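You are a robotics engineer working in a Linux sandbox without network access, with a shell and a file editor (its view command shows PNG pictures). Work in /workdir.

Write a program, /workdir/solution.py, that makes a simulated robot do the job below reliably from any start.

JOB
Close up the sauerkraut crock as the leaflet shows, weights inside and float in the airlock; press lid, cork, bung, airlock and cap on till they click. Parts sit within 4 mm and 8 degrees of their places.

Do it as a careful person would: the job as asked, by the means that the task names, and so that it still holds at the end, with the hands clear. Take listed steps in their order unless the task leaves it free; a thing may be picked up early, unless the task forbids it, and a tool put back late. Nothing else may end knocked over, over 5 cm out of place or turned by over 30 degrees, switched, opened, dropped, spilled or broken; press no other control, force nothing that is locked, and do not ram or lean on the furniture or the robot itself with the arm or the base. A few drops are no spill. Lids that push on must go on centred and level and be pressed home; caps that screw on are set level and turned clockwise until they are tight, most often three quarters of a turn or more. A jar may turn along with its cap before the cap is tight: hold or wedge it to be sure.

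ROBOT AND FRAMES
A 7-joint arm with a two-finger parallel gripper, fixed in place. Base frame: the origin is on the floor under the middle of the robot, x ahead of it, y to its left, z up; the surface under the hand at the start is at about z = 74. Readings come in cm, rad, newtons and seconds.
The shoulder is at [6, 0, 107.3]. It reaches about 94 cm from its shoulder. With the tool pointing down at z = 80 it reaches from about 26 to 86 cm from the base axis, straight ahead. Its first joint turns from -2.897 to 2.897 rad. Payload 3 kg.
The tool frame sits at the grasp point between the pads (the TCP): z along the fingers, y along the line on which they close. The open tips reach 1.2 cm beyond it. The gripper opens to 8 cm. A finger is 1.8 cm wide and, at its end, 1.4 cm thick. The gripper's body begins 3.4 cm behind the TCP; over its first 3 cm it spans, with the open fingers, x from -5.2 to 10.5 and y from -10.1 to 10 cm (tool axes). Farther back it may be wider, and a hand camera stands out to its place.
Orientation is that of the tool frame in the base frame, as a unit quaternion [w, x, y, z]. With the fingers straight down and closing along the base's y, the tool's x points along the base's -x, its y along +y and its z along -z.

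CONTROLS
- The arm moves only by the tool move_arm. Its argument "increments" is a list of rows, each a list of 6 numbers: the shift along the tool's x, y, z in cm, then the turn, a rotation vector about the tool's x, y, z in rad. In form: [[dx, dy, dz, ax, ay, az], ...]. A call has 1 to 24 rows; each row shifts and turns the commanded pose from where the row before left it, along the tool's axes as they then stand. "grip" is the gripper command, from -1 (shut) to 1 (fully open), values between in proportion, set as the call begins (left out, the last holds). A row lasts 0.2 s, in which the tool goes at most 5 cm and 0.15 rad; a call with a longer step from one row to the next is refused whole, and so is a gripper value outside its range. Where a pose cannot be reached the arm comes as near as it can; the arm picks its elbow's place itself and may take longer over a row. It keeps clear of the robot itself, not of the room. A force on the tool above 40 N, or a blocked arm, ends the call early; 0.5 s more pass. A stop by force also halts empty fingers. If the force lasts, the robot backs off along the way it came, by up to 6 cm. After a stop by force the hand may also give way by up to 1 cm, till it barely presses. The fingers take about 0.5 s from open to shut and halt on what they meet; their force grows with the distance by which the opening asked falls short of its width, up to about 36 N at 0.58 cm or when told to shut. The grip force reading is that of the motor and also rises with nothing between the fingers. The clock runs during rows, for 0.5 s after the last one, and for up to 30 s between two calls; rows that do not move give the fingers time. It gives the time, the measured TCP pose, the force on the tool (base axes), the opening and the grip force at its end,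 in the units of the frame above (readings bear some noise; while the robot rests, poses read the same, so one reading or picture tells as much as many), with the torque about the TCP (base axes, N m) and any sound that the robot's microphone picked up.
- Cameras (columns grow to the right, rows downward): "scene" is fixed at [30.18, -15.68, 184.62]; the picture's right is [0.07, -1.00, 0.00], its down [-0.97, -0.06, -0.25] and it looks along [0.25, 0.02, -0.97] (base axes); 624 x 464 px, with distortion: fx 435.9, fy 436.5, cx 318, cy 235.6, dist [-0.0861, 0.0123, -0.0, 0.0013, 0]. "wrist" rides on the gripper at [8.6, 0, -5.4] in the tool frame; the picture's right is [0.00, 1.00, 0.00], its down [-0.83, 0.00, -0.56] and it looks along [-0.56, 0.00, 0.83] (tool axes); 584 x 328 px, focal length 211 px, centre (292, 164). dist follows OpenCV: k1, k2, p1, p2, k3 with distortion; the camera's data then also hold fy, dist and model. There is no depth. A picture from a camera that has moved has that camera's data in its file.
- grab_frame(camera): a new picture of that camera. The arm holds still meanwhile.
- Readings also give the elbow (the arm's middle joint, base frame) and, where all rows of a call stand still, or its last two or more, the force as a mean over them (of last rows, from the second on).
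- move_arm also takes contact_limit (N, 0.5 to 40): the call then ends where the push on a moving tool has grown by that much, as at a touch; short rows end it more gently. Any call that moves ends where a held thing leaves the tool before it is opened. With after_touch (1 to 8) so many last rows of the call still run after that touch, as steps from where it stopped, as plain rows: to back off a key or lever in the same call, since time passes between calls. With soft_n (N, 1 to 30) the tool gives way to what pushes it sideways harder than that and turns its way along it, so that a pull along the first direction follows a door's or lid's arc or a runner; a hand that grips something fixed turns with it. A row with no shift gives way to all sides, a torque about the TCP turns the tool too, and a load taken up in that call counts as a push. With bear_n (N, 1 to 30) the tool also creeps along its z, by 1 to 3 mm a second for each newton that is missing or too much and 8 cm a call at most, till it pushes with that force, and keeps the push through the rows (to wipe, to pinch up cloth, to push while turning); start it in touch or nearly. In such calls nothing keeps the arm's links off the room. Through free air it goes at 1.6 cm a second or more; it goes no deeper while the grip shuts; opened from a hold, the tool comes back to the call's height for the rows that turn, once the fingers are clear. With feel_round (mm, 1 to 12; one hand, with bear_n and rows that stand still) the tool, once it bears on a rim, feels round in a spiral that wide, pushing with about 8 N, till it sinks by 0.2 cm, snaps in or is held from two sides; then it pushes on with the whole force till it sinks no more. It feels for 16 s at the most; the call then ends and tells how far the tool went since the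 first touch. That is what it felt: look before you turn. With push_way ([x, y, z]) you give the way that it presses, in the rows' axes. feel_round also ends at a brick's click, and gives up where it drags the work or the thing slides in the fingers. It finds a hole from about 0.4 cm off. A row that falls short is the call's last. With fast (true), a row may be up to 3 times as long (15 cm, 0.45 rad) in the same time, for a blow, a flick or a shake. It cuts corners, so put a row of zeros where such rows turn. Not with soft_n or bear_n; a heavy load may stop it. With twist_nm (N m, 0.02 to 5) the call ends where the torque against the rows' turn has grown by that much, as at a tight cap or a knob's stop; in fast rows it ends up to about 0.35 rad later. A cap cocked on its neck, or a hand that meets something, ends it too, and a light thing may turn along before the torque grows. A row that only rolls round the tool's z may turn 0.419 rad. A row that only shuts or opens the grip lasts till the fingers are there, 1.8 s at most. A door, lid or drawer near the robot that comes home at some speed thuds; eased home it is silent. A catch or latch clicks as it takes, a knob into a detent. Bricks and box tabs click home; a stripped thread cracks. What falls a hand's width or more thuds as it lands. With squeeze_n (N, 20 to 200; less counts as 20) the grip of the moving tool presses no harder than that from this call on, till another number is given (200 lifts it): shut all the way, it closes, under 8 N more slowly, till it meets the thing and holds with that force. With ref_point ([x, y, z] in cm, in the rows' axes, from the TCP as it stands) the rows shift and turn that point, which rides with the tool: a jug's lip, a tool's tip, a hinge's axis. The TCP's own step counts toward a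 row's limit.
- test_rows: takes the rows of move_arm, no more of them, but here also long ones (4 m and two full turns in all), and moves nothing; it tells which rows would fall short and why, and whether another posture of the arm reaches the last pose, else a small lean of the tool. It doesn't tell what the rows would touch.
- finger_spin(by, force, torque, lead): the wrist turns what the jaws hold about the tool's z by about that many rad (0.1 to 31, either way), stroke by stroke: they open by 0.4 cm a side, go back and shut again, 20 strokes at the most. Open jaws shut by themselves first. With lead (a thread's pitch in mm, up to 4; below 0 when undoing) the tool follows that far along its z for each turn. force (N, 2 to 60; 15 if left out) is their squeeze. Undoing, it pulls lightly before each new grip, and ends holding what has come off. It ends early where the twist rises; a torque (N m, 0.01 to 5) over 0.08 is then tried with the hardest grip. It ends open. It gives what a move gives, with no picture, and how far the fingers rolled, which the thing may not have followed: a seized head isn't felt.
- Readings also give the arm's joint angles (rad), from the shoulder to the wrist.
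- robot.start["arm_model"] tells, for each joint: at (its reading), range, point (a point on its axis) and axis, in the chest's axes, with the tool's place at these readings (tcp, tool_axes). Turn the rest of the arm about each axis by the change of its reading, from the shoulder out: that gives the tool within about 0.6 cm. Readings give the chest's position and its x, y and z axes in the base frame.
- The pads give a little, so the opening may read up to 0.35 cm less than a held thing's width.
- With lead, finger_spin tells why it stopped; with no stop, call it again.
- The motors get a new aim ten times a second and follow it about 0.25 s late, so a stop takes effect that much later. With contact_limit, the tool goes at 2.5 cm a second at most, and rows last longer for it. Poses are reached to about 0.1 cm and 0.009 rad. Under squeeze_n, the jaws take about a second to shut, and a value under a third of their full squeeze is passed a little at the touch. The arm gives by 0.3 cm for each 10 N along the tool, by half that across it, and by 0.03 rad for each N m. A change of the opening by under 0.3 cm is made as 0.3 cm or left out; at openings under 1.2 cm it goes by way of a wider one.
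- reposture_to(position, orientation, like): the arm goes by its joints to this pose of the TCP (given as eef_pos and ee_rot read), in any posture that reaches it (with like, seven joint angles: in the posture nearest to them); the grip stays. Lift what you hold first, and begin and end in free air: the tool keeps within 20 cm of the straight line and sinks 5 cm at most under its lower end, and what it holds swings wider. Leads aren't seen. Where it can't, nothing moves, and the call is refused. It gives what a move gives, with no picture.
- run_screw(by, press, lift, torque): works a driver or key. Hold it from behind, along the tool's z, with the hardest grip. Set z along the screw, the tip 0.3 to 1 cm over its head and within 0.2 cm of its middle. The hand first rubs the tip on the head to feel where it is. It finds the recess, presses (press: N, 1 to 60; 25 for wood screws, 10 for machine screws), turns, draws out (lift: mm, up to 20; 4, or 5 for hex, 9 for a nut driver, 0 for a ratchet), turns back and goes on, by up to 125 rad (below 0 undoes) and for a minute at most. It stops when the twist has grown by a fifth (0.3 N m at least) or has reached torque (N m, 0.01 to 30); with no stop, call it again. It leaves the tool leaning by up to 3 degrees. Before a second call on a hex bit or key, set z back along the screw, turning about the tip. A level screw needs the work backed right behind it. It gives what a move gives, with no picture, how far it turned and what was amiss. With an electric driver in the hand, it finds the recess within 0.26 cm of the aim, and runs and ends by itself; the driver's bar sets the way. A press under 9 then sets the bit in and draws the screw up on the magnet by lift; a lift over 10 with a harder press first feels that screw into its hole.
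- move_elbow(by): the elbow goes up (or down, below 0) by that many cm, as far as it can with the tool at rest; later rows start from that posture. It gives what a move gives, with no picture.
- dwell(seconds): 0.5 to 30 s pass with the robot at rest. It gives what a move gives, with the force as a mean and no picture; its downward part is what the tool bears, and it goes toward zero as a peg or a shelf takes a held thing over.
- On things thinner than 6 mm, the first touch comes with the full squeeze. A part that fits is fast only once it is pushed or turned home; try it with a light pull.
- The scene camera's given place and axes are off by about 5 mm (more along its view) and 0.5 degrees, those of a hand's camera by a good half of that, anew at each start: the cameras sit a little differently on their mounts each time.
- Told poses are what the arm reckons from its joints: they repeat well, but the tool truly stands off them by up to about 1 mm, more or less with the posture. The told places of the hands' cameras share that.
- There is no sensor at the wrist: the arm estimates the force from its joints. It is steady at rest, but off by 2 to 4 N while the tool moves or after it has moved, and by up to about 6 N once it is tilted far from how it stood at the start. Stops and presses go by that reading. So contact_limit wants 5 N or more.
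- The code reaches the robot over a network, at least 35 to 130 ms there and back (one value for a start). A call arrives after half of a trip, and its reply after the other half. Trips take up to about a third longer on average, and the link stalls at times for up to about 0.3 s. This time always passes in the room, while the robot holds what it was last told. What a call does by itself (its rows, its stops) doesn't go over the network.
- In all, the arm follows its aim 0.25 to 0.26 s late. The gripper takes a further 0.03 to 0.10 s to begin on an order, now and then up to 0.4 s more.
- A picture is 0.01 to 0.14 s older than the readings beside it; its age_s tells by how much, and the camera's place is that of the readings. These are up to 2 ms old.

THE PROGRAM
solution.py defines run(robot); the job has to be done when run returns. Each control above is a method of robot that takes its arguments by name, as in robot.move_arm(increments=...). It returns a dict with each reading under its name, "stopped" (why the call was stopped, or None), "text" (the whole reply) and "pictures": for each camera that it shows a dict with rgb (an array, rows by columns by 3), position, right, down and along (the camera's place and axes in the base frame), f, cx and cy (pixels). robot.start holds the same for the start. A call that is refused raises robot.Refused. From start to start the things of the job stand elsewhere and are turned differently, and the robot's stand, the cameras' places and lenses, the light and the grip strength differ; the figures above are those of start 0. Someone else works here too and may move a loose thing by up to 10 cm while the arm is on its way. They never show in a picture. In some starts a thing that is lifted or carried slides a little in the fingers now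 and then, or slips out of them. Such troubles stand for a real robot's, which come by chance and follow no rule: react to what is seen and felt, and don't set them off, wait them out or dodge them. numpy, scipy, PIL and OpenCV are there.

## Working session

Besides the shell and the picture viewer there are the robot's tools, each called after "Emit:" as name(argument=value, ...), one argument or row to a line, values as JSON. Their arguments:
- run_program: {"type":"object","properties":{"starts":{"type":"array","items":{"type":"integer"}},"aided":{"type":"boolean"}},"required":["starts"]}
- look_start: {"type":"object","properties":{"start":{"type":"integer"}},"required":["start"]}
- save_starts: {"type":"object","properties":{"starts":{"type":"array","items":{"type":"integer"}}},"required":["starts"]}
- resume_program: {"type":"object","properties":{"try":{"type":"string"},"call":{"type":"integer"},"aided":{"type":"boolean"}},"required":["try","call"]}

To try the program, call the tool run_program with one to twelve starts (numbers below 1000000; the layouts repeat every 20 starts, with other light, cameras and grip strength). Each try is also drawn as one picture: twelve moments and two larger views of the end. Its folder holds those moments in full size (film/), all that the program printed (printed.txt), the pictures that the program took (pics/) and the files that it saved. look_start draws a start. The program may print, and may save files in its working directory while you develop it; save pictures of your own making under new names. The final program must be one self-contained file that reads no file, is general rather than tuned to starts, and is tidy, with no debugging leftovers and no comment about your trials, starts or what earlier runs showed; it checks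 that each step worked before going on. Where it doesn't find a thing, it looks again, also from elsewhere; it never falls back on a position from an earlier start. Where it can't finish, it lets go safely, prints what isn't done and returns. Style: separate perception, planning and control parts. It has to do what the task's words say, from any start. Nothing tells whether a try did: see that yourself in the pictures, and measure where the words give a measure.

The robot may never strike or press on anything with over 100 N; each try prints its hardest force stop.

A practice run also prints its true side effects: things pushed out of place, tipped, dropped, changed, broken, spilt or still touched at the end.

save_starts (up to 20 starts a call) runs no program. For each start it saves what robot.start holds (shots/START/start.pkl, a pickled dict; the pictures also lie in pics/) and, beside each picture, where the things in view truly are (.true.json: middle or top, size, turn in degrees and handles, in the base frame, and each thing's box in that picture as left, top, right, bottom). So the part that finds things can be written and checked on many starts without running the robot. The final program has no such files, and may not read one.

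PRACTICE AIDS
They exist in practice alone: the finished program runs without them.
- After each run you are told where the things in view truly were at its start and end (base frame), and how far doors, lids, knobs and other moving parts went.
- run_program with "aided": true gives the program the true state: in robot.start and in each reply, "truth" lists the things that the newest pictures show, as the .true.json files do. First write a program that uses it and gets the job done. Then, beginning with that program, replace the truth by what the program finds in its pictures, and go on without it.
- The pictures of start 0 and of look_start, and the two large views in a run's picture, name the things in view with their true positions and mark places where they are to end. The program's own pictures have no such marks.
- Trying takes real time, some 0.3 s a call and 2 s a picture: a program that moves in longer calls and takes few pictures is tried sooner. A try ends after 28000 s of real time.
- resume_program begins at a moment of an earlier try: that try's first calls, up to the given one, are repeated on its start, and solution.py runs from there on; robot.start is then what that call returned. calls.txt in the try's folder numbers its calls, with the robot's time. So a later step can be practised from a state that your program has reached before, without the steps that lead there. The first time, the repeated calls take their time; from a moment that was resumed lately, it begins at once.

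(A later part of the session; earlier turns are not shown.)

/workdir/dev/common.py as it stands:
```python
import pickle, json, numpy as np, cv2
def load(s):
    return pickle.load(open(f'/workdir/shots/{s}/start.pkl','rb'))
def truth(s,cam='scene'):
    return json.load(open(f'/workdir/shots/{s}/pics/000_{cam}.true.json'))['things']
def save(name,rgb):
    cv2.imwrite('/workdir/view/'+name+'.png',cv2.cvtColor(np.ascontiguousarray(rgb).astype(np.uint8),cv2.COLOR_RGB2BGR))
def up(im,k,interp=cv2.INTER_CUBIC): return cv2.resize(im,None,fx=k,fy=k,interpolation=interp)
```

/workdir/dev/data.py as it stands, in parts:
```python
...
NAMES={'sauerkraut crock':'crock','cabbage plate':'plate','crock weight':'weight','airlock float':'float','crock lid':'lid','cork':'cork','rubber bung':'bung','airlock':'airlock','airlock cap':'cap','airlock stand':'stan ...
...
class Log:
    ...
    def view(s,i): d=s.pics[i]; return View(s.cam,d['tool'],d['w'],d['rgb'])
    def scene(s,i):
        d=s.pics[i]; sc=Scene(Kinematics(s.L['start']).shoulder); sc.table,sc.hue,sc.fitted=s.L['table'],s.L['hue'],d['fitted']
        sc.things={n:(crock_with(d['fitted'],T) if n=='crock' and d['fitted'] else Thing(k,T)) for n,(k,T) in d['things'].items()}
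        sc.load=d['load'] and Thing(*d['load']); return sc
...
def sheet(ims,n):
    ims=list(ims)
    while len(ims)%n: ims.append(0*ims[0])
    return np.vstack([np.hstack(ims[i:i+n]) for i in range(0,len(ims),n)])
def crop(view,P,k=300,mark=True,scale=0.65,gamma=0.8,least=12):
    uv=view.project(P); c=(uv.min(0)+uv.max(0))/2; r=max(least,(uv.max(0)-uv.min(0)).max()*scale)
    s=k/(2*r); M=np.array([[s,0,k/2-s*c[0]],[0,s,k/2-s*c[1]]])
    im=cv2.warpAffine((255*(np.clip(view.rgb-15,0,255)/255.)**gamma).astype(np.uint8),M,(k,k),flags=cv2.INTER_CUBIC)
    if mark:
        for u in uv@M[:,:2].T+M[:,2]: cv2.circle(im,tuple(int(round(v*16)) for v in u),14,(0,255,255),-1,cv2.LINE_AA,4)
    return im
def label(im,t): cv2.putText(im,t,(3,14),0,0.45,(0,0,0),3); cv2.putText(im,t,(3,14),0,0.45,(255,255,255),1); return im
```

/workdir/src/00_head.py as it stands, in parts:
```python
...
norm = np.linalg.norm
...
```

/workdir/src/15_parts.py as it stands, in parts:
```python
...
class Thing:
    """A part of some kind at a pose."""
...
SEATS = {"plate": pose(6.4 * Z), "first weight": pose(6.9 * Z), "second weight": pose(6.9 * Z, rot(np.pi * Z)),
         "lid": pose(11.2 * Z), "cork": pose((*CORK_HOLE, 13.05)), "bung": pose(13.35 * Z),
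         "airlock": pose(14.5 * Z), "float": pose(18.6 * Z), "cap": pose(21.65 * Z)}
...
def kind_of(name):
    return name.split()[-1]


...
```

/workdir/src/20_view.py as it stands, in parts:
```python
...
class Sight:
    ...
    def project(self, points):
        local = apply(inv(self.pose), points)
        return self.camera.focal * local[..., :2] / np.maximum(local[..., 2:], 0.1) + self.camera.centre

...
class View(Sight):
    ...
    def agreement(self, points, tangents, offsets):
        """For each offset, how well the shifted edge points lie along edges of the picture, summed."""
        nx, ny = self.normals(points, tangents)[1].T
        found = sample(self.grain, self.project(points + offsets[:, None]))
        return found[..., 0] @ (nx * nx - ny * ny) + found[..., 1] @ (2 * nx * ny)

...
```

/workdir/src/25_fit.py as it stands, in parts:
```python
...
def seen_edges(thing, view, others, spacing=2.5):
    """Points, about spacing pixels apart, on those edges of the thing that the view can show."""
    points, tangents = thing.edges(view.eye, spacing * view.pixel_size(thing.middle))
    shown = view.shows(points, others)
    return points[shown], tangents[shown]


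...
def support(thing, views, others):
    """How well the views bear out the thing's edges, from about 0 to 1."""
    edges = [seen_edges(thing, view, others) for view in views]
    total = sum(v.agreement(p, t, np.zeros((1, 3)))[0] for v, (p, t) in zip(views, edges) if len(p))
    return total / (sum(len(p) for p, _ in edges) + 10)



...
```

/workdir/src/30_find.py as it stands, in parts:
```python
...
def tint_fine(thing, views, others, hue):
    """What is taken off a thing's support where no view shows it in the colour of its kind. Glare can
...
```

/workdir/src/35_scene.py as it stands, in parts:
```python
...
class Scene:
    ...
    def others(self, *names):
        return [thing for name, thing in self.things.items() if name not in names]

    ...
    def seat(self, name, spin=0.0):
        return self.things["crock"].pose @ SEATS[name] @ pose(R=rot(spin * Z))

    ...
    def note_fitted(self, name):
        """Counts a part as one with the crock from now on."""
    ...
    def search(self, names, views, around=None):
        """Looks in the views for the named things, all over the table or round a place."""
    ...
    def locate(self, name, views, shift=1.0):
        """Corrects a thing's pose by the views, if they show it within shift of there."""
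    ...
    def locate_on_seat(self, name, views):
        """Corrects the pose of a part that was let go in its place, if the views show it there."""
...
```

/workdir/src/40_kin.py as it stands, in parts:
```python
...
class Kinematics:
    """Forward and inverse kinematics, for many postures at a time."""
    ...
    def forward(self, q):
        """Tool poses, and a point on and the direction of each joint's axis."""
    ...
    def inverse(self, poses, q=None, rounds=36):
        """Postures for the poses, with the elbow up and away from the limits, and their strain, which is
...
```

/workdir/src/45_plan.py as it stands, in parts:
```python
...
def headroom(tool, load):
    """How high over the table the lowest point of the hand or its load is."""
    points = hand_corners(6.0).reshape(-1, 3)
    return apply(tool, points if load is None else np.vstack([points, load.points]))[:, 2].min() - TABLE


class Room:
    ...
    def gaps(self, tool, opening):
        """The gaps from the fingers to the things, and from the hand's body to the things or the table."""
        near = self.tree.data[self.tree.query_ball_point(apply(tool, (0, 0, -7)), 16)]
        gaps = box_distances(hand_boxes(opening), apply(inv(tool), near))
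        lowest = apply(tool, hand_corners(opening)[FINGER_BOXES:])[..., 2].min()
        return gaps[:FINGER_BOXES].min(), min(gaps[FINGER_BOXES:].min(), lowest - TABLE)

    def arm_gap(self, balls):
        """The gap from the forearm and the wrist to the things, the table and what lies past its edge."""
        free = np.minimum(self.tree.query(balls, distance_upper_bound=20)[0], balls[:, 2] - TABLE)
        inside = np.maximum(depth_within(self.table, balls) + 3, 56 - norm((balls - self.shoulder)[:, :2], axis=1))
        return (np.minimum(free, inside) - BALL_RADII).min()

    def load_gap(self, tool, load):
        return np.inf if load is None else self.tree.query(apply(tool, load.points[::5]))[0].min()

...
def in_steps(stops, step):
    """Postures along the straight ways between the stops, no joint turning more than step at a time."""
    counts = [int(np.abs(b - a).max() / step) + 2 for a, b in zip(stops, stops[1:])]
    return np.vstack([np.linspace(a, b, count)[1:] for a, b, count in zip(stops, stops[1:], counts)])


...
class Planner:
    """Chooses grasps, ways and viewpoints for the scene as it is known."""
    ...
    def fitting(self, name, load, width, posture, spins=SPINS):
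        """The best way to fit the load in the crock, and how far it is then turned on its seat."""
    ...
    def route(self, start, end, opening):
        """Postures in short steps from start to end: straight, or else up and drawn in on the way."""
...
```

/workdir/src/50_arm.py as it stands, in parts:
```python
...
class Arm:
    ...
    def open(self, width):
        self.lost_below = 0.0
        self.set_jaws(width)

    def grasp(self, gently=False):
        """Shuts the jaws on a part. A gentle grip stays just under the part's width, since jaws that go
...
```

```bash
cd /workdir && cat src/42_grasps.py src/17_hand.py; sed -n 1,200p dev/data.py; cat dev/tail.py
```

```text
# For each kind: its width between the pads, how far out from its axis they take it, and how high
# over its foot the fingertips end.
GRIPS = {"plate": (1.8, 0.0, 1.9), "weight": (1.2, 3.1, 1.72), "lid": (4.4, 0.0, 1.77), "cork": (2.0, 0.0, 1.2),
         "bung": (2.5, 0.0, 1.7), "airlock": (3.6, 0.0, 4.7), "float": (2.2, 0.0, 2.0), "cap": (4.3, 0.0, 0.14)}
SLACK = 0.9  # how much wider than a part the jaws open to let it go
SPINS = np.arange(-np.pi, np.pi, 15 * DEG)

# tool: the hand's pose; held: the part's pose in the shut hand; style: what grasps that are alike at
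# the crock have in common, or None for one that only serves to move the part on the table.
Grasp = collections.namedtuple("Grasp", "tool held width opening cost style")


def tip_reach(R, opening, way):
    """How far the fingertips of a hand with the axes R reach from the TCP along that way."""
    return (hand_corners(opening)[[0, 3]] @ R.T @ way).max()


def grasp_at(thing, point, R, width, spare, cost, style, short=0.0):
    """The grasp at a point and with axes in the thing's frame, drawn back across the closing line by short,
    or till the fingertips clear the table; None if the pads would then hold too little."""
    tool, opening = thing.pose @ pose(point, R), min(width + spare, 8.0)
    back = unit(Z - tool[:3, 1] * tool[2, 1])
    rise = max((TABLE + 0.12 + tip_reach(tool[:3, :3], opening, -Z) - tool[2, 3]) / back[2], short)
    if rise and tip_reach(tool[:3, :3], opening, -back) - rise < 0.5:
        return None
    tool = shifted(tool, rise * back)
    return Grasp(tool, inv(tool) @ thing.pose, width, opening, cost, style)


def askew(thing, point, angle):
    """The thing as jaws leave it that close at that angle to it round a point of its frame."""
    return thing.moved(displacement(np.r_[0, 0, 0, angle * Z], np.eye(3), apply(thing.pose, point)))


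def upright_grasp(thing, spin, pitch):
    """Round the axis, with the fingers well away from the lid's small collar."""
    width, _, tip = GRIPS[thing.kind]
    R, is_lid = tool_axes(spin, pitch), thing.kind == "lid"
    if is_lid and abs(np.sin(spin)) > 0.6:
        return None
    return grasp_at(thing, (tip + tip_reach(R, 0.0, -Z)) * Z, R, width, 2.0, (pitch / 0.4) ** 2, (pitch, spin * is_lid))


def rib_grasp(thing, spin, pitch, skew):
    """Across a weight's rib; along it or askew only to move the weight on the table."""
    width, out, tip = GRIPS["weight"]
    R, across = tool_axes(spin, pitch), abs(np.sin(spin)) > 0.5
    point = (0, out if across else out + 0.2, tip + tip_reach(R, 0.0, -Z))
    return grasp_at(askew(thing, point, skew), point, R, width if across else 3.2, 2.0 + 2 * abs(skew),
                    (pitch / 0.4) ** 2 + 8 * abs(skew) + (not across), (pitch, spin) if across and not skew else None)


def side_grasp(thing, lean, flip, roll, skew, share, short):
    """Across a lying part at that share of its length, or, with no share, in the grip in which it is
    fitted, best with flip, which has the camera over it. The fingers lean from its axis by lean and stop
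    short of it by short."""
    width, _, tip = GRIPS[thing.kind]
    R = rot(roll * Z) @ tool_axes(0, lean) @ rot(flip * Z)
    if not share and (lean > 1.3 or skew or short):
        return None
    point = (share * thing.shape.height or tip + tip_reach(R, 0.0, -Z)) * Z
    by_stem = thing.kind == "airlock" and point[2] < 3
    if by_stem and (lean < 1.3 or abs(skew) > 0.45):
        return None
    is_awkward = by_stem or not (share or flip)
    cost = 4 * abs(roll) + 8 * abs(skew) + 0.3 * abs(lean - np.pi / 2) + 2 * short + 3 * is_awkward
    return grasp_at(askew(thing, point, skew), point, R, 0.9 if by_stem else width,
                    (1.2 if roll else 2.0) + 2.5 * abs(skew), cost, None if share else (lean, flip), short)


def end_grasp(thing, side, pitch, skew):
    """End to end on a lying part."""
    turned = askew(thing, thing.shape.middle, skew)
    R = turned.pose[:3, :3].T @ tool_axes(heading(turned.pose[:3, 2]) + side * np.pi / 2, pitch)
    return grasp_at(turned, thing.shape.middle, R, thing.shape.height, 2.0,
                    2 + (pitch / 0.6) ** 2 + 8 * abs(skew), None)


def corner_grasp(thing, side, pitch, slant):
    """From corner to corner on the lying airlock's cup, since the pads slide off its sloping end."""
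    R = thing.pose[:3, :3].T @ tool_axes(heading(thing.pose[:3, 2]) + side * np.pi / 2 + slant, pitch)
    return grasp_at(thing, 5.5 * Z, R, 6.0, 2.0, 2 + (pitch / 0.6) ** 2, None)


def turning_grasp(thing, spin, flip):
    """On a part that stands on its head, as far aslant as the table allows, and with room for the
    fingertips once it is laid on its side."""
    width, _, tip = GRIPS[thing.kind]
    R = tool_axes(0, (149 if flip else 131) * DEG) @ rot(flip * Z)
    aside = max(tip_reach(R, 0.0, X) + 0.2 - width / 2, 0.5)
    return grasp_at(thing.turned(spin), (-aside, 0, tip), R, width, 2.0, 0.0, None)


def grasps(thing, thorough):
    """The grasps to be tried on a thing: the plain ones, or many more."""
    pitches = np.arange(-48, 49, 4 if thorough else 12) * DEG
    skews = np.arange(-3, 4) / 3 if thorough else np.zeros(1)
    if thing.lies:
        is_airlock = thing.kind == "airlock"
        shares = (0, 0.48, 0.65) + (0.16,) * is_airlock if thorough else (0, 0.6)
        leans, shorts = np.arange(50, 131, 10) * DEG, (0, 0.6) if thorough else [0]
        sorts = {side_grasp: (leans, (0, np.pi), (0, -0.27, 0.27), 0.6 * skews, shares, shorts)}
        if is_airlock:
            sorts[corner_grasp] = ((-1, 1), pitches, (-0.63, 0.63))
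        else:
            sorts[end_grasp] = ((-1, 1), pitches, 0.3 * skews)
    elif thing.is_upturned:
        sorts = {turning_grasp: (SPINS, (0, np.pi))}
    elif thing.kind == "weight":
        sorts = {rib_grasp: (SPINS[::6], pitches, 0.45 * skews)}
    else:
        sorts = {upright_grasp: (SPINS, pitches)}
    options = (sort(thing, *choice) for sort, choices in sorts.items() for choice in itertools.product(*choices))
    return [grasp for grasp in options if grasp]



FINGER_BOXES = 6
FINGERTIP_EDGE = np.array([0.9, 0.0, 1.2])  # the lowest one when the fingers swing forward

# The arm as balls: how far along the link, how far to its side, and the radius.
FOREARM = np.array([(-37, 0, 7), (-30, 0, 6.2), (-23, 0, 6), (-17, 3.5, 5.2), (-11, 7, 4.8), (-5.5, 8, 4.8),
                    (0, 8, 5.2), (0, 3.5, 5.1), (0, -1, 5.0)])
WRIST = np.array([(-22, 0, 5), (-17, 0, 5), (-13, 6, 4), (-13, -6, 4)])
BALL_RADII = np.r_[FOREARM[:, 2], WRIST[:, 2]]


@functools.lru_cache(maxsize=64)
def hand_boxes(opening):
    """The hand as boxes in the tool frame: (low corner, high corner), fingers first."""
    half = opening / 2
    finger = [((-0.9, half, -0.9), (0.9, half + 1.45, 1.28)),
              ((-1.0, half + 0.7, -2.2), (1.0, half + 2.1, -0.9)),
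              ((-1.1, half + 0.2, -3.4), (1.1, half + 2.7, -2.2))]
    other = [((a[0], -b[1], a[2]), (b[0], -a[1], b[2])) for a, b in finger]
    body = [((-2.1, -10.1, -6.0), (2.1, 10.1, -3.4)), ((-2.6, -10.4, -15.5), (2.6, 10.4, -6.0)),
            ((-3.2, -6.0, -10.3), (3.2, 6.0, -5.0)), ((-4.4, -4.4, -15.5), (4.4, 4.4, -10.3)),
            ((-5.3, -2.0, -10.3), (0.0, 2.0, -4.6))]
    camera = [((7.0, -1.9, -8.8), (9.8, 1.9, -4.9)), ((2.0, -1.9, -9.8), (11.0, 1.9, -6.3))]
    return np.array(finger + other + body + camera)


@functools.lru_cache(maxsize=64)
def hand_corners(opening):
    return np.array([box_corners(*box.T) for box in hand_boxes(opening)])


# Sharp edges of a finger that the hand's camera sees, with y counted from the pad's face.
FINGER_EDGES = np.array([[(0.87, 0.2, 0.957), (0.87, 0.8, 0.957)], [(0.87, 1.08, 0.98), (0.87, 1.3, 0.98)],
                         [(0.896, 0.927, 0.8), (0.896, 0.935, -0.4)], [(0.886, 1.434, 0.8), (0.886, 1.443, -0.4)],
                         [(0.65, 0.798, -0.6), (-0.65, 0.793, -0.6)], [(-0.87, 0.2, -0.555), (-0.87, 0.7, -0.555)],
                         [(0.963, 1.634, -0.771), (0.963, 2.46, -2.052)]])


def finger_edges(opening):
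    return joined(line_points(*((ends + opening / 2 * Y) * [1, side, 1]), 0.1)
                  for ends in FINGER_EDGES for side in (1, -1))

import sys,glob,os,time; sys.path.insert(0,'/workdir/dev')
from common import *
for f in sorted(glob.glob('/workdir/src/*.py')): exec(compile(open(f).read(),f,'exec'))
np.set_printoptions(precision=3,suppress=True,linewidth=200)
NAMES={'sauerkraut crock':'crock','cabbage plate':'plate','crock weight':'weight','airlock float':'float','crock lid':'lid','cork':'cork','rubber bung':'bung','airlock':'airlock','airlock cap':'cap','airlock stand':'stand','leaflet':'leaflet'}
NOMINAL=pose([8.62,0,-5.44],np.array([[0,1,0],[-.8272,0,-.5619],[-.5619,0,.8272]]).T)
def survey_log(s): return pickle.load(open(glob.glob(f'/workdir/runs/01[12]_start{s}/log.pkl')[0],'rb'))
def truths(L):
    out={}
    for d in L:
        for t in d['truth'] or []: out[(NAMES[t['name']],round(t['centre'][0]),round(t['centre'][1]))]=t
    return [(k[0],t) for k,t in out.items()]
def camera_of(d,mount):
    c=Camera(d,pose(d['p'],d['R'])); c.mount=mount; return c
def mk(d,mount): return View(camera_of(d,mount),pose(d['p'],d['R']),d['w'],d['rgb'])
class Log:
        s.path=glob.glob(f'/workdir/runs/{path}*')[0] if not os.path.isdir(path) else path
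        L=pickle.load(open(s.path+'/log.pkl','rb')); s.pics=L['pics']; s.L=L
        s.cam=Camera.__new__(Camera); vars(s.cam).update(L['camera'])
    def view(s,i): d=s.pics[i]; return View(s.cam,d['tool'],d['w'],d['rgb'])
    def scene(s,i):
        d=s.pics[i]; sc=Scene(Kinematics(s.L['start']).shoulder); sc.table,sc.hue,sc.fitted=s.L['table'],s.L['hue'],d['fitted']
        sc.things={n:(crock_with(d['fitted'],T) if n=='crock' and d['fitted'] else Thing(k,T)) for n,(k,T) in d['things'].items()}
        sc.load=d['load'] and Thing(*d['load']); return sc
    def truth(s,i,kind,near):
        c=[t for t in s.pics[i]['truth'] if NAMES.get(t['name'])==kind]
        return min(c,key=lambda t:norm(near-t['centre'])) if c else None
def sheet(ims,n):
    ims=list(ims)
    while len(ims)%n: ims.append(0*ims[0])
    return np.vstack([np.hstack(ims[i:i+n]) for i in range(0,len(ims),n)])
def crop(view,P,k=300,mark=True,scale=0.65,gamma=0.8,least=12):
    uv=view.project(P); c=(uv.min(0)+uv.max(0))/2; r=max(least,(uv.max(0)-uv.min(0)).max()*scale)
    s=k/(2*r); M=np.array([[s,0,k/2-s*c[0]],[0,s,k/2-s*c[1]]])
    im=cv2.warpAffine((255*(np.clip(view.rgb-15,0,255)/255.)**gamma).astype(np.uint8),M,(k,k),flags=cv2.INTER_CUBIC)
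    if mark:
        for u in uv@M[:,:2].T+M[:,2]: cv2.circle(im,tuple(int(round(v*16)) for v in u),14,(0,255,255),-1,cv2.LINE_AA,4)
    return im
def label(im,t): cv2.putText(im,t,(3,14),0,0.45,(0,0,0),3); cv2.putText(im,t,(3,14),0,0.45,(255,255,255),1); return im


# ---------------- dev tail
import pickle, time, traceback
np.set_printoptions(precision=2, suppress=True, linewidth=200)
_NAMES={'sauerkraut crock':'crock','cabbage plate':'plate','crock weight':'weight','airlock float':'float','crock lid':'lid','cork':'cork','rubber bung':'bung','airlock':'airlock','airlock cap':'cap','airlock stand':'stand','leaflet':'leaflet'}
_T=[]; _P=[]; _S={'depth':0,'n':0,'clock':0,'truth':[], 'job':None}
def _t(*a): _T.append(f"{_S['n']:4d} {_S['clock']:6.1f} "+'  '*_S['depth']+' '.join(str(x) for x in a))
class _Spy:
    def __init__(s,r): s.r=r; s.start=r.start; s.Refused=r.Refused
    def __getattr__(s,name):
        f=getattr(s.r,name)
        def call(**kw):
            _S['n']+=1
            try: o=f(**kw)
            except s.r.Refused as e: _t('REFUSED',name,e); raise
            if name=='grab_frame':
                _S['truth']=o.get('truth') or []
                return o
            _S['clock']=o['clock']
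            extra=[l for l in o['text'].split('\n') if l and not l.startswith(('clock','eef_pos','ee_rot','ft_','gripper_','joint','elbow','chest'))]
            k={a:round(b,2) for a,b in kw.items() if a not in('increments','position','orientation','like','push_way')}
            if name!='dwell': _t('.',name[:4],len(kw.get('increments',[])),k or '','p',np.array(o['eef_pos']),'F',np.round(o['ft_force'],0),'w',o['gripper_width'],'STOP '+str(o['stopped'])[8:52] if o['stopped'] else '',[e[:150] for e in extra if 'picture' not in e and not e.startswith(('stopped','mean force','stops so'))] or '')
            return o
        return call
def _err(th):
    kind=th.kind.split()[-1]
    c=[t for t in _S['truth'] if _NAMES.get(t['name'])==kind]
    mid=apply(th.pose,SHAPES[kind].middle)
    if not c: return f'at {mid}'
    t=min(c,key=lambda t:norm(mid-t['centre']))
    return f"at {mid} err {mid-t['centre']} tilt {np.degrees(angle_between(th.pose[:3,2],Z)):.1f}/{t['tilt']} yaw {np.degrees(heading(th.pose[:3,0])):.0f}/{t['yaw']}"
def _wrap(cls,name,after=None):
    f=getattr(cls,name)
    def g(self,*a,**k):
        if cls is Job: _t('>',name,*[x for x in a if isinstance(x,str)])
        _S['depth']+=1; t0=time.process_time()
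        try: r=f(self,*a,**k)
        except Exception as e: _t('!!',type(e).__name__,e); raise
        finally: _S['depth']-=1
        if after: _t('<',name,*[x for x in a[:1] if isinstance(x,str)],f'({time.process_time()-t0:.0f}s)',after(self,r,*a))
        return r
    setattr(cls,name,g)
def _look(f):
    def g(self):
        got={}; G=self.robot.grab_frame
        class R:
            def __getattr__(s,n): return getattr(robot,n)
            def grab_frame(s,**k): got['o']=G(**k); return got['o']
        robot=self.robot; self.robot=R()
        try: v=f(self)
        finally: self.robot=robot
        sc=_S['job'].scene; v.index=len(_P)
        _P.append(dict(rgb=got['o']['pictures']['wrist']['rgb'],tool=v.tool,w=v.opening,truth=_S['truth'],call=_S['n'],fitted=list(sc.fitted),things={n:(t.kind,t.pose) for n,t in sc.things.items()},load=sc.load and (sc.load.kind,sc.load.pose)))
        _t('pic',v.index)
        return v
    return g
Arm.look=_look(Arm.look)
def _sup(sc,name,views):
    return f"sup {np.array([support(sc.things[name],[v],sc.in_the_way(name,v.tool)) for v in views])} n {[len(seen_edges(sc.things[name],v,sc.in_the_way(name,v.tool))[0]) for v in views]}"
for _n in [n for n,f in vars(Job).items() if callable(f) and not n.startswith('_') and n not in('go_to','rise','hand_over_seat','height_left','run','persist','views_of')]:
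    _wrap(Job,_n,(lambda s,r,*a:f'{r} '+(f'left {s.height_left(a[0]):.2f}' if s.scene.load else '')) if _n in('insert','line_up','secure') else None)
_wrap(Scene,'locate',lambda s,r,name,views,*a:f'{r} {_err(s.things[name])} {_sup(s,name,views)}')
_wrap(Scene,'search',lambda s,r,names,*a:''.join(f'\n                {n} '+(_err(s.things[n]) if n in s.things else 'NONE') for n in names))
_wrap(Scene,'trace_crock',lambda s,r,*a:r)
_wrap(Scene,'follow_load',lambda s,r,view,*a:f'{r} held {s.load.pose[:3,3]} {_err(s.load.moved(view.tool))} sup {support(s.load.moved(view.tool),[view],s.others()):.2f}')
_wrap(Scene,'locate_on_seat',lambda s,r,name,views,*a:f'{r} {_err(s.things[name])} off {s.things[name].pose[:3,3]-s.nearest_seat(name)[:3,3]} {_sup(s,name,views)}')
_wrap(Planner,'picks',lambda s,r,*a:np.array([p.cost for p in r[:3]]))
_wrap(Planner,'direct_pick',lambda s,r,*a:r and f'{r.cost:.1f} {np.degrees(r.grasp.style).round()}')
_wrap(Hole,'note_touch',lambda s,r,p:f'{p} rim {s.expected_rim:.2f} {r}')
def run(robot):
    job=None
    try:
        job=_S['job']=Job(_Spy(robot)); job.run()
    except Exception: print(traceback.format_exc()[-200:]); _T.append(traceback.format_exc())
    finally:
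        open('trace.txt','w').write('\n'.join(_T)+'\n')
        pickle.dump(dict(pics=_P,camera=job and vars(job.arm.camera),table=job and job.scene.table,hue=job and job.scene.hue,start={k:v for k,v in robot.start.items()}),open('log.pkl','wb'))
        print('calls',_S['n'],'pics',len(_P),'clock',_S['clock'])
```

```bash
cd /workdir && ls runs/030_start35 runs/030_start35/pics | head -30; sed -n 44,62p runs/030_start35/calls.txt | cut -c1-300; cat runs/030_start35/printed.txt
```

```text
runs/030_start35:
calls.txt
film
film.png
log.pkl
pics
printed.txt
solution.py
trace.txt

runs/030_start35/pics:
000_scene.json
000_scene.png
000_wrist.json
000_wrist.png
006_wrist.json
006_wrist.png
009_wrist.json
009_wrist.png
013_wrist.json
013_wrist.png
017_wrist.json
017_wrist.png
020_wrist.json
020_wrist.png
024_wrist.json
024_wrist.png
027_wrist.json
027_wrist.png
031_wrist.json
44 73.8 s dwell
45 73.9 s grab_frame
46 75.4 s reposture_to
47 76.4 s move_arm
48 77.5 s dwell
49 77.6 s grab_frame
50 78.7 s move_arm
51 80.6 s reposture_to
52 81.7 s dwell
53 81.8 s grab_frame
54 83.8 s reposture_to
55 84.9 s dwell
56 85.1 s grab_frame
57 86.6 s dwell
58 86.8 s grab_frame
59 88.6 s reposture_to
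60 89.5 s move_arm
61 90.8 s reposture_to
62 91.8 s dwell
The plate: it slipped out of the fingers.
The lid: it slipped out of the fingers.
Stopped: the lid is nowhere to be seen. Not fitted: lid, cork, bung, airlock, float, cap.
calls 439 pics 77 clock 631.6
```

```bash
cd /workdir/dev && cat > /tmp/a.py <<'E'
from data import *
L=Log('030_start35')
for i in (8,9,10,11,12,13,14,15,16):
    d=L.pics[i]
    print(i,d['call'],[(NAMES[t['name']],t['centre'],t['yaw'],t['tilt']) for t in d['truth'] if NAMES[t['name']] in('crock','plate')])
sc=L.scene(11); kin=Kinematics(L.L['start']); pl=Planner(kin,L.cam,sc)
print(sc.things['crock'].middle, L.pics[11]['tool'])
save(sheet([L.pics[i]['rgb'] for i in (11,12,15,16)],2))
E
python /tmp/a.py 2>&1 || PYTHONPATH=. python /tmp/a.py
```

```text
Traceback (most recent call last):
  File "/tmp/a.py", line 1, in <module>
    from data import *
ModuleNotFoundError: No module named 'data'Traceback (most recent call last):
  File "/tmp/a.py", line 1, in <module>
    from data import *
  File "/workdir/dev/data.py", line 2, in <module>
    from common import *
  File "/workdir/dev/common.py", line 1, in <module>
    import pickle, json, numpy as np, cv2
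ModuleNotFoundError: No module named 'cv2'
```

```bash
cd /workdir/dev && cat > a.py <<'E'
from data import *
L=Log('030_start35')
sc=L.scene(11); kin=Kinematics(L.L['start']); pl=Planner(kin,L.cam,sc)
T=L.pics[11]['tool']; q0=kin.inverse([T])[0][0]
way,spin=pl.fitting('plate',sc.load,1.77,q0)
print(way.high, q0, way.posture)
r=pl.route(q0,way.posture,1.77); print(r)
room=pl.room()
q=in_steps([q0,way.posture],0.06)
for tool,balls in zip(kin.forward(q)[0],kin.balls(q)):
    print(tool[:3,3],room.gaps(tool,1.77),room.arm_gap(balls),room.load_gap(tool,sc.load),headroom(tool,sc.load))
print(len(sc.load.points), len(sc.things['crock'].points))
E
python a.py; grep -n "def save" -A6 common.py data.py
```

```text
[[-1.     0.001  0.003 58.709]
 [ 0.001  1.    -0.004 37.488]
 [-0.003 -0.004 -1.    92.66 ]
 [ 0.     0.     0.     1.   ]] [0.353 0.624 0.    1.791 0.007 0.726 0.611] [ 0.619  0.456  0.     1.821 -0.006  0.864  0.624]
[[ 0.619  0.456  0.     1.821 -0.006  0.864  0.624]]
[66.208 25.926 85.886] (np.float64(3.802560955699225), np.float64(3.326923851360487)) 9.272715881298003 0.3515913529941153 8.681618278851943
[64.624 29.015 87.595] (np.float64(0.8030529852289363), np.float64(4.9986682003705685)) 10.528157817992145 0.252704495614922 10.40068238393691
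[62.839 31.981 89.295] (np.float64(2.0140435634697846), np.float64(6.689387134277689)) 10.556379435599162 0.1597569896901933 12.111162771083002
[60.864 34.81  90.983] (np.float64(3.752179127447579), np.float64(8.36001170639684)) 10.897076850844783 1.818459111853189 13.811461936560903
[58.709 37.488 92.66 ] (np.float64(6.632789992799128), np.float64(10.028983501966884)) 11.609032292833938 3.5128338064351916 15.5000000000001
983 3400
common.py:6:def save(name,rgb):
common.py-7-    cv2.imwrite('/workdir/view/'+name+'.png',cv2.cvtColor(np.ascontiguousarray(rgb).astype(np.uint8),cv2.COLOR_RGB2BGR))
common.py-8-def up(im,k,interp=cv2.INTER_CUBIC): return cv2.resize(im,None,fx=k,fy=k,interpolation=interp)
```

```bash
cd /workdir/dev && cat > a.py <<'E'
from data import *
import os
for p in sorted(glob.glob('/workdir/runs/0[12345]*_start*')):
    if not os.path.exists(p+'/log.pkl') or int(p.split('/')[-1][:3])<16: continue
    try: L=pickle.load(open(p+'/log.pkl','rb'))
    except Exception: continue
    if not isinstance(L,dict): continue
    last={}; ev=[]
    for i,d in enumerate(L['pics']):
        for t in d['truth'] or []:
            k=NAMES[t['name']]
            if k not in('crock','stand'): continue
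            c=np.array(t['centre'])
            if k in last and norm(c-last[k][0])>0.7: ev.append(f"{k} {last[k][1]}-{d['call']} by {(c-last[k][0])[:2]} load {d['load'] and d['load'][0]}")
            last[k]=(c,d['call'])
    if ev: print(p.split('/')[-1],ev)
E
python a.py; ./tr 030_start35 168 215 all | cut -c1-200
```

```text
030_start35 ['crock 45-49 by [-4.4  2.8] load plate', 'crock 203-207 by [ 6.1 -8.3] load lid']
168 . move 5 p [57.28 10.82 91.06] F [-4. -1. -1.] w 7.98 
168 < picks float [0.4 0.41 0.43]
168 < picks cap [0.24 0.27 0.27]
168 > fit lid
168 > fetch lid
168 > size_up lid
168 > watch lid
169 . repo 0 p [48.26 48.82 91.3 ] F [-1. -1. 1.] w 7.98 
171 pic 32
171 < locate lid True err [-0. -0.02 0. ] tilt 0.0/0 yaw -152/-152.0 sup [0.87] n [298]
171 > check_neighbours lid
171 < picks lid [0.98 1.36 1.5 ]
171 < direct_pick lid 1.0 [12. 150.]
171 > take lid
172 . move 1 {'grip': 0.6} p [48.26 48.83 91.32] F [-0. -2. 0.] w 6.36 
173 . repo 0 p [43.64 52.77 90.99] F [-1. -0. -2.] w 6.36 
174 . move 6 p [43.72 52.64 83.05] F [-1. 1. 0.] w 6.36 
176 pic 33
176 < locate lid True err [-0.05 -0.03 0. ] tilt 0.0/0 yaw -152/-152.0 sup [0.87 0.81] n [298, 576]
177 . move 11 {'contact_limit': 8} p [44.65 52.73 77.86] F [-2. 3. -2.] w 6.36 
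178 . move 5 {'contact_limit': 8} p [44.9 52.66 77.23] F [-2. 1. -1.] w 6.36 
179 . move 1 {'grip': -1.0, 'squeeze_n': 200} p [44.89 52.65 77.23] F [-2. 1. -0.] w 4.38 
180 . move 4 p [44.86 52.68 78.78] F [-0. 0. -6.] w 4.38 
181 . move 5 p [43.6 52.69 82.93] F [-2. -1. -3.] w 4.38 
182 . move 10 p [43.56 52.71 89.5 ] F [-3. 1. -2.] w 0.0 STOP in row 7: the held thing left the tool; the 
182 !! Setback it slipped out of the fingers
182 !! Setback it slipped out of the fingers
182 !! Setback it slipped out of the fingers
182 > recover lid
183 . move 1 p [43.55 52.69 91.5 ] F [-1. -0. -2.] w 0.0 
183 > seek lid
184 . repo 0 p [47.02 48.87 99.34] F [-2. 0. 0.] w 0.0 
186 pic 34
186 < search 
 lid err [-0.05 0.04 0. ] tilt 0.0/0 yaw -153/-153.0
187 . move 1 p [46.97 48.92 101.33] F [-3. 0. 1.] w 0.0 
187 > fit lid
187 > fetch lid
187 > size_up lid
187 > watch lid
188 . repo 0 p [47.2 48.81 91.37] F [-1. 2. 0.] w 0.0 
190 pic 35
190 < locate lid True err [-0.03 0.04 0. ] tilt 0.0/0 yaw -153/-153.0 sup [0.87] n [298]
190 > check_neighbours lid
190 < picks lid [0.45 0.82 1.12]
190 < direct_pick lid 0.5 [12. 150.]
190 > take lid
191 . move 1 {'grip': 0.6} p [47.2 48.79 91.38] F [-1. 3. 0.] w 6.39 
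192 . repo 0 p [42.48 52.61 90.96] F [-2. 1. -1.] w 6.39 
193 . move 6 p [42.54 52.57 83.07] F [-1. 1. -2.] w 6.39 
195 pic 36
195 < locate lid True err [-0.07 0.03 0. ] tilt 0.0/0 yaw -153/-153.0 sup [0.87 0.79] n [298, 574]
196 . move 11 {'contact_limit': 8} p [43.62 52.52 77.89] F [-1. 1. -1.] w 6.39 
197 . move 5 {'contact_limit': 8} p [43.73 52.47 77.2 ] F [-1. 0. 0.] w 6.39 
198 . move 1 {'grip': -1.0, 'squeeze_n': 200} p [43.73 52.46 77.21] F [-1. 3. -1.] w 4.38 
199 . move 4 p [43.75 52.48 78.73] F [-1. 1. -5.] w 4.38 
200 . move 5 p [42.47 52.62 83.1 ] F [-3. 0. -5.] w 4.38 
201 . move 2 p [42.51 52.63 84.18] F [-2. -0. -4.] w 4.38 
201 > insert lid
201 > line_up lid
203 pic 37
203 < follow_load None held [0.62 -0.01 3.18] err [0.03 0.02 -0.08] tilt 0.3/0 yaw -153/-153.0 sup 0.64
204 . repo 0 p [54.03 40.57 92.78] F [-6. 5. -5.] w 4.35 
205 . move 2 p [54.11 40.36 91.69] F [-7. 5. -0.] w 4.35 
207 pic 38
207 < follow_load None held [0.6 -0.03 3.17] err [1.24 -0.48 -0.35] tilt 0.3/62 yaw -166/-141.0 sup -0.01
207 < locate crock False err [-6.1 8.27 -0.16] tilt 0.0/0 yaw 59/-27.0 sup [-0.04] n [169]
208 . move 1 p [54.32 40.18 93.62] F [-2. 2. -4.] w 4.35 
208 > watch_crock
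209 . repo 0 p [53.13 40.44 92.35] F [-4. 1. -1.] w 4.35 
211 pic 39
211 < locate crock False err [-6.1 8.27 -0.16] tilt 0.0/0 yaw 59/-27.0 sup [0.01] n [17]
212 . repo 0 p [45.6 34.45 94.2 ] F [-1. 0. -5.] w 4.35 
213 . repo 0 p [38.34 27.94 94.46] F [-1. 2. -4.] w 4.35 
215 pic 40
215 < locate crock False err [-6.1 8.27 -0.16] tilt 0.0/0 yaw 59/-27.0 sup [-0.01] n [169]
215 < locate crock False err [-4.56 13.05 -0.16] tilt 0.0/0 yaw 59/-27.0 sup [0.16] n [162]
215 < trace_crock False
```

```bash
cd /workdir/dev && cat > a.py <<'E'
from data import *
import os,re,collections
sup=collections.defaultdict(list)
for p in sorted(glob.glob('/workdir/runs/0[12345]*_start*')):
    if not os.path.exists(p+'/trace.txt') or int(p.split('/')[-1][:3])<18: continue
    lines=open(p+'/trace.txt').read().split('\n')
    cur=None; step=None; crock=None; grasp=None
    for i,l in enumerate(lines):
        m=re.search(r'> (take|insert|lay_down|line_up|feel_for_hole|send_home|let_go) (.*)',l)
        if m: step,cur=m.groups()
        m=re.search(r'crock (?:True )?at \[\s*(\S+)\s+(\S+)',l)
        if m: crock=np.array([float(x) for x in m.groups()])
        m=re.search(r'follow_load.*sup (\S+)',l)
        if m and cur: sup[cur.split()[-1]].append((float(m.group(1)),p.split('/')[-1]))
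        pm=re.search(r' p \[\s*(\S+)\s+(\S+)\s+([-\d.]+)',l)
        if pm: pos=np.array([float(x) for x in pm.groups()])
        if 'squeeze_n' in l and step=='take': grasp=(pos,float(l.split()[1]))
        if 'slipped out' in l and 'slipped out' not in lines[i-1]:
            print(p.split('/')[-1],cur,step,l.split()[0],'from crock %.0f'%norm(pos[:2]-crock),'z %.0f'%pos[2],'from pick %.0f'%norm(pos-grasp[0]),'t %.0f'%(float(l.split()[1])-grasp[1]))
for k,v in sup.items():
    v.sort(); print(k,len(v),v[:5],np.median([a for a,_ in v]))
E
python a.py
```

```text
Traceback (most recent call last):
  File "/workdir/dev/a.py", line 19, in <module>
    print(p.split('/')[-1],cur,step,l.split()[0],'from crock %.0f'%norm(pos[:2]-crock),'z %.0f'%pos[2],'from pick %.0f'%norm(pos-grasp[0]),'t %.0f'%(float(l.split()[1])-grasp[1]))
                                                                                                                                 ~~~~~^^^
TypeError: 'NoneType' object is not subscriptable
```

```bash
cd /workdir/dev && sed -i "s/if 'squeeze_n' in l and step=='take'/if \"'grip': -1\" in l and step=='take'/; s/if 'slipped out' in l and/if grasp and 'slipped out' in l and/" a.py && python a.py
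```

```text
018_start2 second weight take 114 from crock 33 z 93 from pick 15 t 4
018_start2 lid take 168 from crock 20 z 82 from pick 5 t 2
019_start2 plate take 43 from crock 22 z 92 from pick 15 t 4
019_start2 cork line_up 208 from crock 35 z 96 from pick 21 t 8
022_start0 airlock take 282 from crock 48 z 89 from pick 14 t 5
022_start4 cork lay_down 200 from crock 28 z 78 from pick 40 t 10
022_start4 cap line_up 478 from crock 19 z 103 from pick 41 t 10
022_start4 cap take 498 from crock 21 z 92 from pick 16 t 5
025_start11 bung take 287 from crock 52 z 92 from pick 15 t 6
025_start4 plate take 46 from crock 19 z 82 from pick 5 t 3
025_start4 airlock take 345 from crock 28 z 81 from pick 6 t 4
025_start8 first weight take 74 from crock 24 z 82 from pick 5 t 3
025_start8 cork line_up 224 from crock 32 z 92 from pick 19 t 8
025_start9 plate take 36 from crock 23 z 83 from pick 5 t 3
026_start15 airlock take 285 from crock 23 z 79 from pick 1 t 4
026_start15 airlock take 303 from crock 24 z 78 from pick 0 t 2
026_start15 airlock take 321 from crock 25 z 79 from pick 1 t 3
026_start19 airlock take 263 from crock 13 z 79 from pick 1 t 3
030_start22 cap line_up 374 from crock 20 z 91 from pick 17 t 8
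030_start25 first weight take 79 from crock 40 z 78 from pick 1 t 1
030_start31 second weight line_up 120 from crock 15 z 90 from pick 15 t 6
030_start31 airlock lay_down 231 from crock 50 z 84 from pick 48 t 11
030_start31 airlock lay_down 253 from crock 50 z 78 from pick 9 t 9
030_start35 plate line_up 59 from crock 4 z 93 from pick 25 t 20
030_start35 lid take 182 from crock 21 z 90 from pick 12 t 5
030_start36 cork lay_down 187 from crock 46 z 94 from pick 33 t 13
plate 129 [(-0.05, '030_start35'), (0.0, '030_start35'), (0.42, '030_start31'), (0.65, '026_start19'), (0.67, '026_start13')] 0.76
weight 301 [(0.33, '025_start0'), (0.34, '025_start0'), (0.36, '025_start0'), (0.37, '026_start15'), (0.37, '026_start16')] 0.56
lid 131 [(-0.04, '030_start35'), (-0.01, '030_start35'), (0.01, '030_start35'), (0.02, '030_start35'), (0.02, '030_start35')] 0.68
cork 123 [(0.14, '018_start2'), (0.19, '030_start27'), (0.24, '026_start18'), (0.3, '022_start4'), (0.32, '018_start3')] 0.51
bung 102 [(0.52, '030_start22'), (0.52, '030_start29'), (0.53, '025_start0'), (0.53, '025_start8'), (0.53, '026_start11')] 0.61
airlock 87 [(0.46, '025_start0'), (0.5, '025_start7'), (0.53, '030_start27'), (0.55, '025_start7'), (0.56, '030_start20')] 0.74
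float 85 [(0.36, '025_start9'), (0.36, '030_start20'), (0.37, '025_start0'), (0.37, '026_start14'), (0.37, '030_start22')] 0.55
cap 113 [(0.48, '030_start22'), (0.49, '030_start29'), (0.52, '030_start29'), (0.53, '025_start4'), (0.53, '025_start6')] 0.7
```

```bash
cd /workdir/dev && cat > b.py <<'E'
from data import *
import os,re,collections
def own(thing,views,others,host,px=2.5):
    tot=n=0
    for v in views:
        p,t=seen_edges(thing,v,others)
        if not len(p): continue
        hp,_=seen_edges(host,v,[],1.5)
        if len(hp):
            keep=cKDTree(v.project(hp)).query(v.project(p))[0]>px
            p,t=p[keep],t[keep]
        if len(p): tot+=v.agreement(p,t,np.zeros((1,3)))[0]; n+=len(p)
    return tot/(n+10),n
res=collections.defaultdict(list)
names=list(SEATS)
for p in sorted(glob.glob('/workdir/runs/030*_start*')+glob.glob('/workdir/runs/026*_start*')):
    if p.endswith('35'): continue
    L=Log(p); lines=open(p+'/trace.txt').read().split('\n')
    pic=None
    for l in lines:
        m=re.search(r'pic (\d+)',l)
        if m: pic=int(m.group(1))
        m=re.search(r'< locate_on_seat (.*) \(\d+s\) True',l)
        if m:
            name=m.group(1); sc=L.scene(pic); v=L.view(pic)
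            if name!='lid': sc.locate('crock',[v])
            sc.locate_on_seat(name,[v])
            th=sc.things[name]; o=sc.others(name)
            res[name,'pos'].append((support(th,[v],o),*own(th,[v],o,sc.things['crock']),tint_fine(th,[v],o,sc.hue)))
            k=names.index(name)
            if k+1<len(names):
                sc.note_fitted(name); nx=names[k+1]
                sc.things[nx]=Thing(kind_of(nx),sc.seat(nx))
                sc.locate_on_seat(nx,[v]); th=sc.things[nx]; o=sc.others(nx)
                res[nx,'neg'].append((support(th,[v],o),*own(th,[v],o,sc.things['crock']),tint_fine(th,[v],o,sc.hue)))
for k in sorted(res,key=lambda k:(names.index(k[0]),k[1])):
    a=np.array(res[k]); print(k,len(a),'min',a.min(0).round(2),'med',np.median(a,0).round(2),'max',a.max(0).round(2))
L=Log('030_start35'); sc=L.scene(16); v=L.view(16); sc.locate('crock',[v]); sc.locate_on_seat('plate',[v]); th=sc.things['plate']; o=sc.others('plate')
print(support(th,[v],o),own(th,[v],o,sc.things['crock']))
E
time python b.py
```

```text
('plate', 'pos') 19 min [ 0.68  0.47 26.    0.  ] med [  0.77   0.74 120.     0.  ] max [  0.86   0.83 131.     0.  ]
('first weight', 'neg') 19 min [  0.1    0.02 162.     0.1 ] med [  0.23   0.21 184.     0.1 ] max [  0.34   0.28 231.     0.1 ]
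('first weight', 'pos') 21 min [  0.54   0.45 143.     0.  ] med [  0.61   0.55 161.     0.01] max [  0.68   0.68 263.     0.1 ]
('second weight', 'neg') 21 min [ 0.31 -0.03 64.    0.1 ] med [ 0.37  0.16 96.    0.1 ] max [  0.51   0.33 204.     0.1 ]
('second weight', 'pos') 19 min [  0.53   0.44 137.     0.  ] med [  0.63   0.54 151.     0.02] max [  0.7    0.68 228.     0.1 ]
('lid', 'neg') 19 min [ -0.04  -0.05 409.     0.1 ] med [ -0.01  -0.02 445.     0.1 ] max [  0.05   0.05 496.     0.1 ]
('lid', 'pos') 19 min [  0.79   0.8  375.     0.  ] med [  0.87   0.87 388.     0.  ] max [  0.89   0.9  404.     0.  ]
('cork', 'neg') 19 min [0.4  0.01 2.   0.4 ] med [0.5  0.08 4.   0.51] max [ 0.64  0.24 14.    0.65]
('cork', 'pos') 38 min [0.27 0.13 6.   0.  ] med [ 0.37  0.29 17.5   0.04] max [ 0.51  0.39 26.    0.17]
('bung', 'neg') 38 min [ 0.41  0.09 19.    0.52] med [ 0.46  0.15 33.    0.56] max [ 0.55  0.27 41.    0.6 ]
('bung', 'pos') 19 min [ 0.8   0.59 17.    0.  ] med [ 0.81  0.7  27.    0.  ] max [ 0.82  0.75 37.    0.  ]
('airlock', 'neg') 19 min [ 0.02  0.01 62.    0.04] med [ 0.05  0.04 64.    0.12] max [ 0.11  0.09 93.    0.17]
('airlock', 'pos') 16 min [ 0.57  0.57 52.    0.  ] med [ 0.64  0.64 52.    0.02] max [ 0.78  0.74 68.    0.08]
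('float', 'neg') 16 min [ 0.11  0.11 35.    0.  ] med [ 0.6  0.6 35.   0. ] max [ 0.62  0.62 69.    0.  ]
('float', 'pos') 16 min [ 0.39  0.39 32.    0.  ] med [ 0.54  0.54 32.    0.  ] max [ 0.65  0.65 66.    0.  ]
('cap', 'neg') 16 min [ 0.02 -0.04 66.    0.7 ] med [ 0.03  0.02 67.    0.72] max [ 0.06  0.04 85.    0.74]
('cap', 'pos') 18 min [ 0.77  0.75 51.    0.  ] med [ 0.84  0.84 61.    0.  ] max [ 0.85  0.84 63.    0.4 ]
0.566665098513655 (np.float64(0.04549082678453634), 60)
real	1m6.060s
user	1m5.694s
sys	0m0.306s
```

```bash
cd /workdir/dev && cat > b.py <<'E'
from data import *
import os,re,collections
ims=[]
for p in sorted(glob.glob('/workdir/runs/030*_start*'))[:8]:
    if p.endswith('35'): continue
    L=Log(p); lines=open(p+'/trace.txt').read().split('\n')
    pic=None; row=[]
    for l in lines:
        m=re.search(r'pic (\d+)',l)
        if m: pic=int(m.group(1))
        m=re.search(r'< locate_on_seat (airlock|float) \(\d+s\) True',l)
        if m:
            name=m.group(1); sc=L.scene(pic); v=L.view(pic)
            sc.locate('crock',[v])
            th=Thing('float',sc.seat('float'))
            P=seen_edges(th,v,[sc.things['crock']]+([sc.things['airlock']] if name=='airlock' else []))[0]
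            row.append(label(crop(v,P,200,mark=False,scale=1.5,gamma=1.3),name))
    ims+=row[:2]
save('t',sheet(ims,6))
E
time python b.py
```

```text
real	0m3.257s
user	0m3.276s
sys	0m0.138s
```

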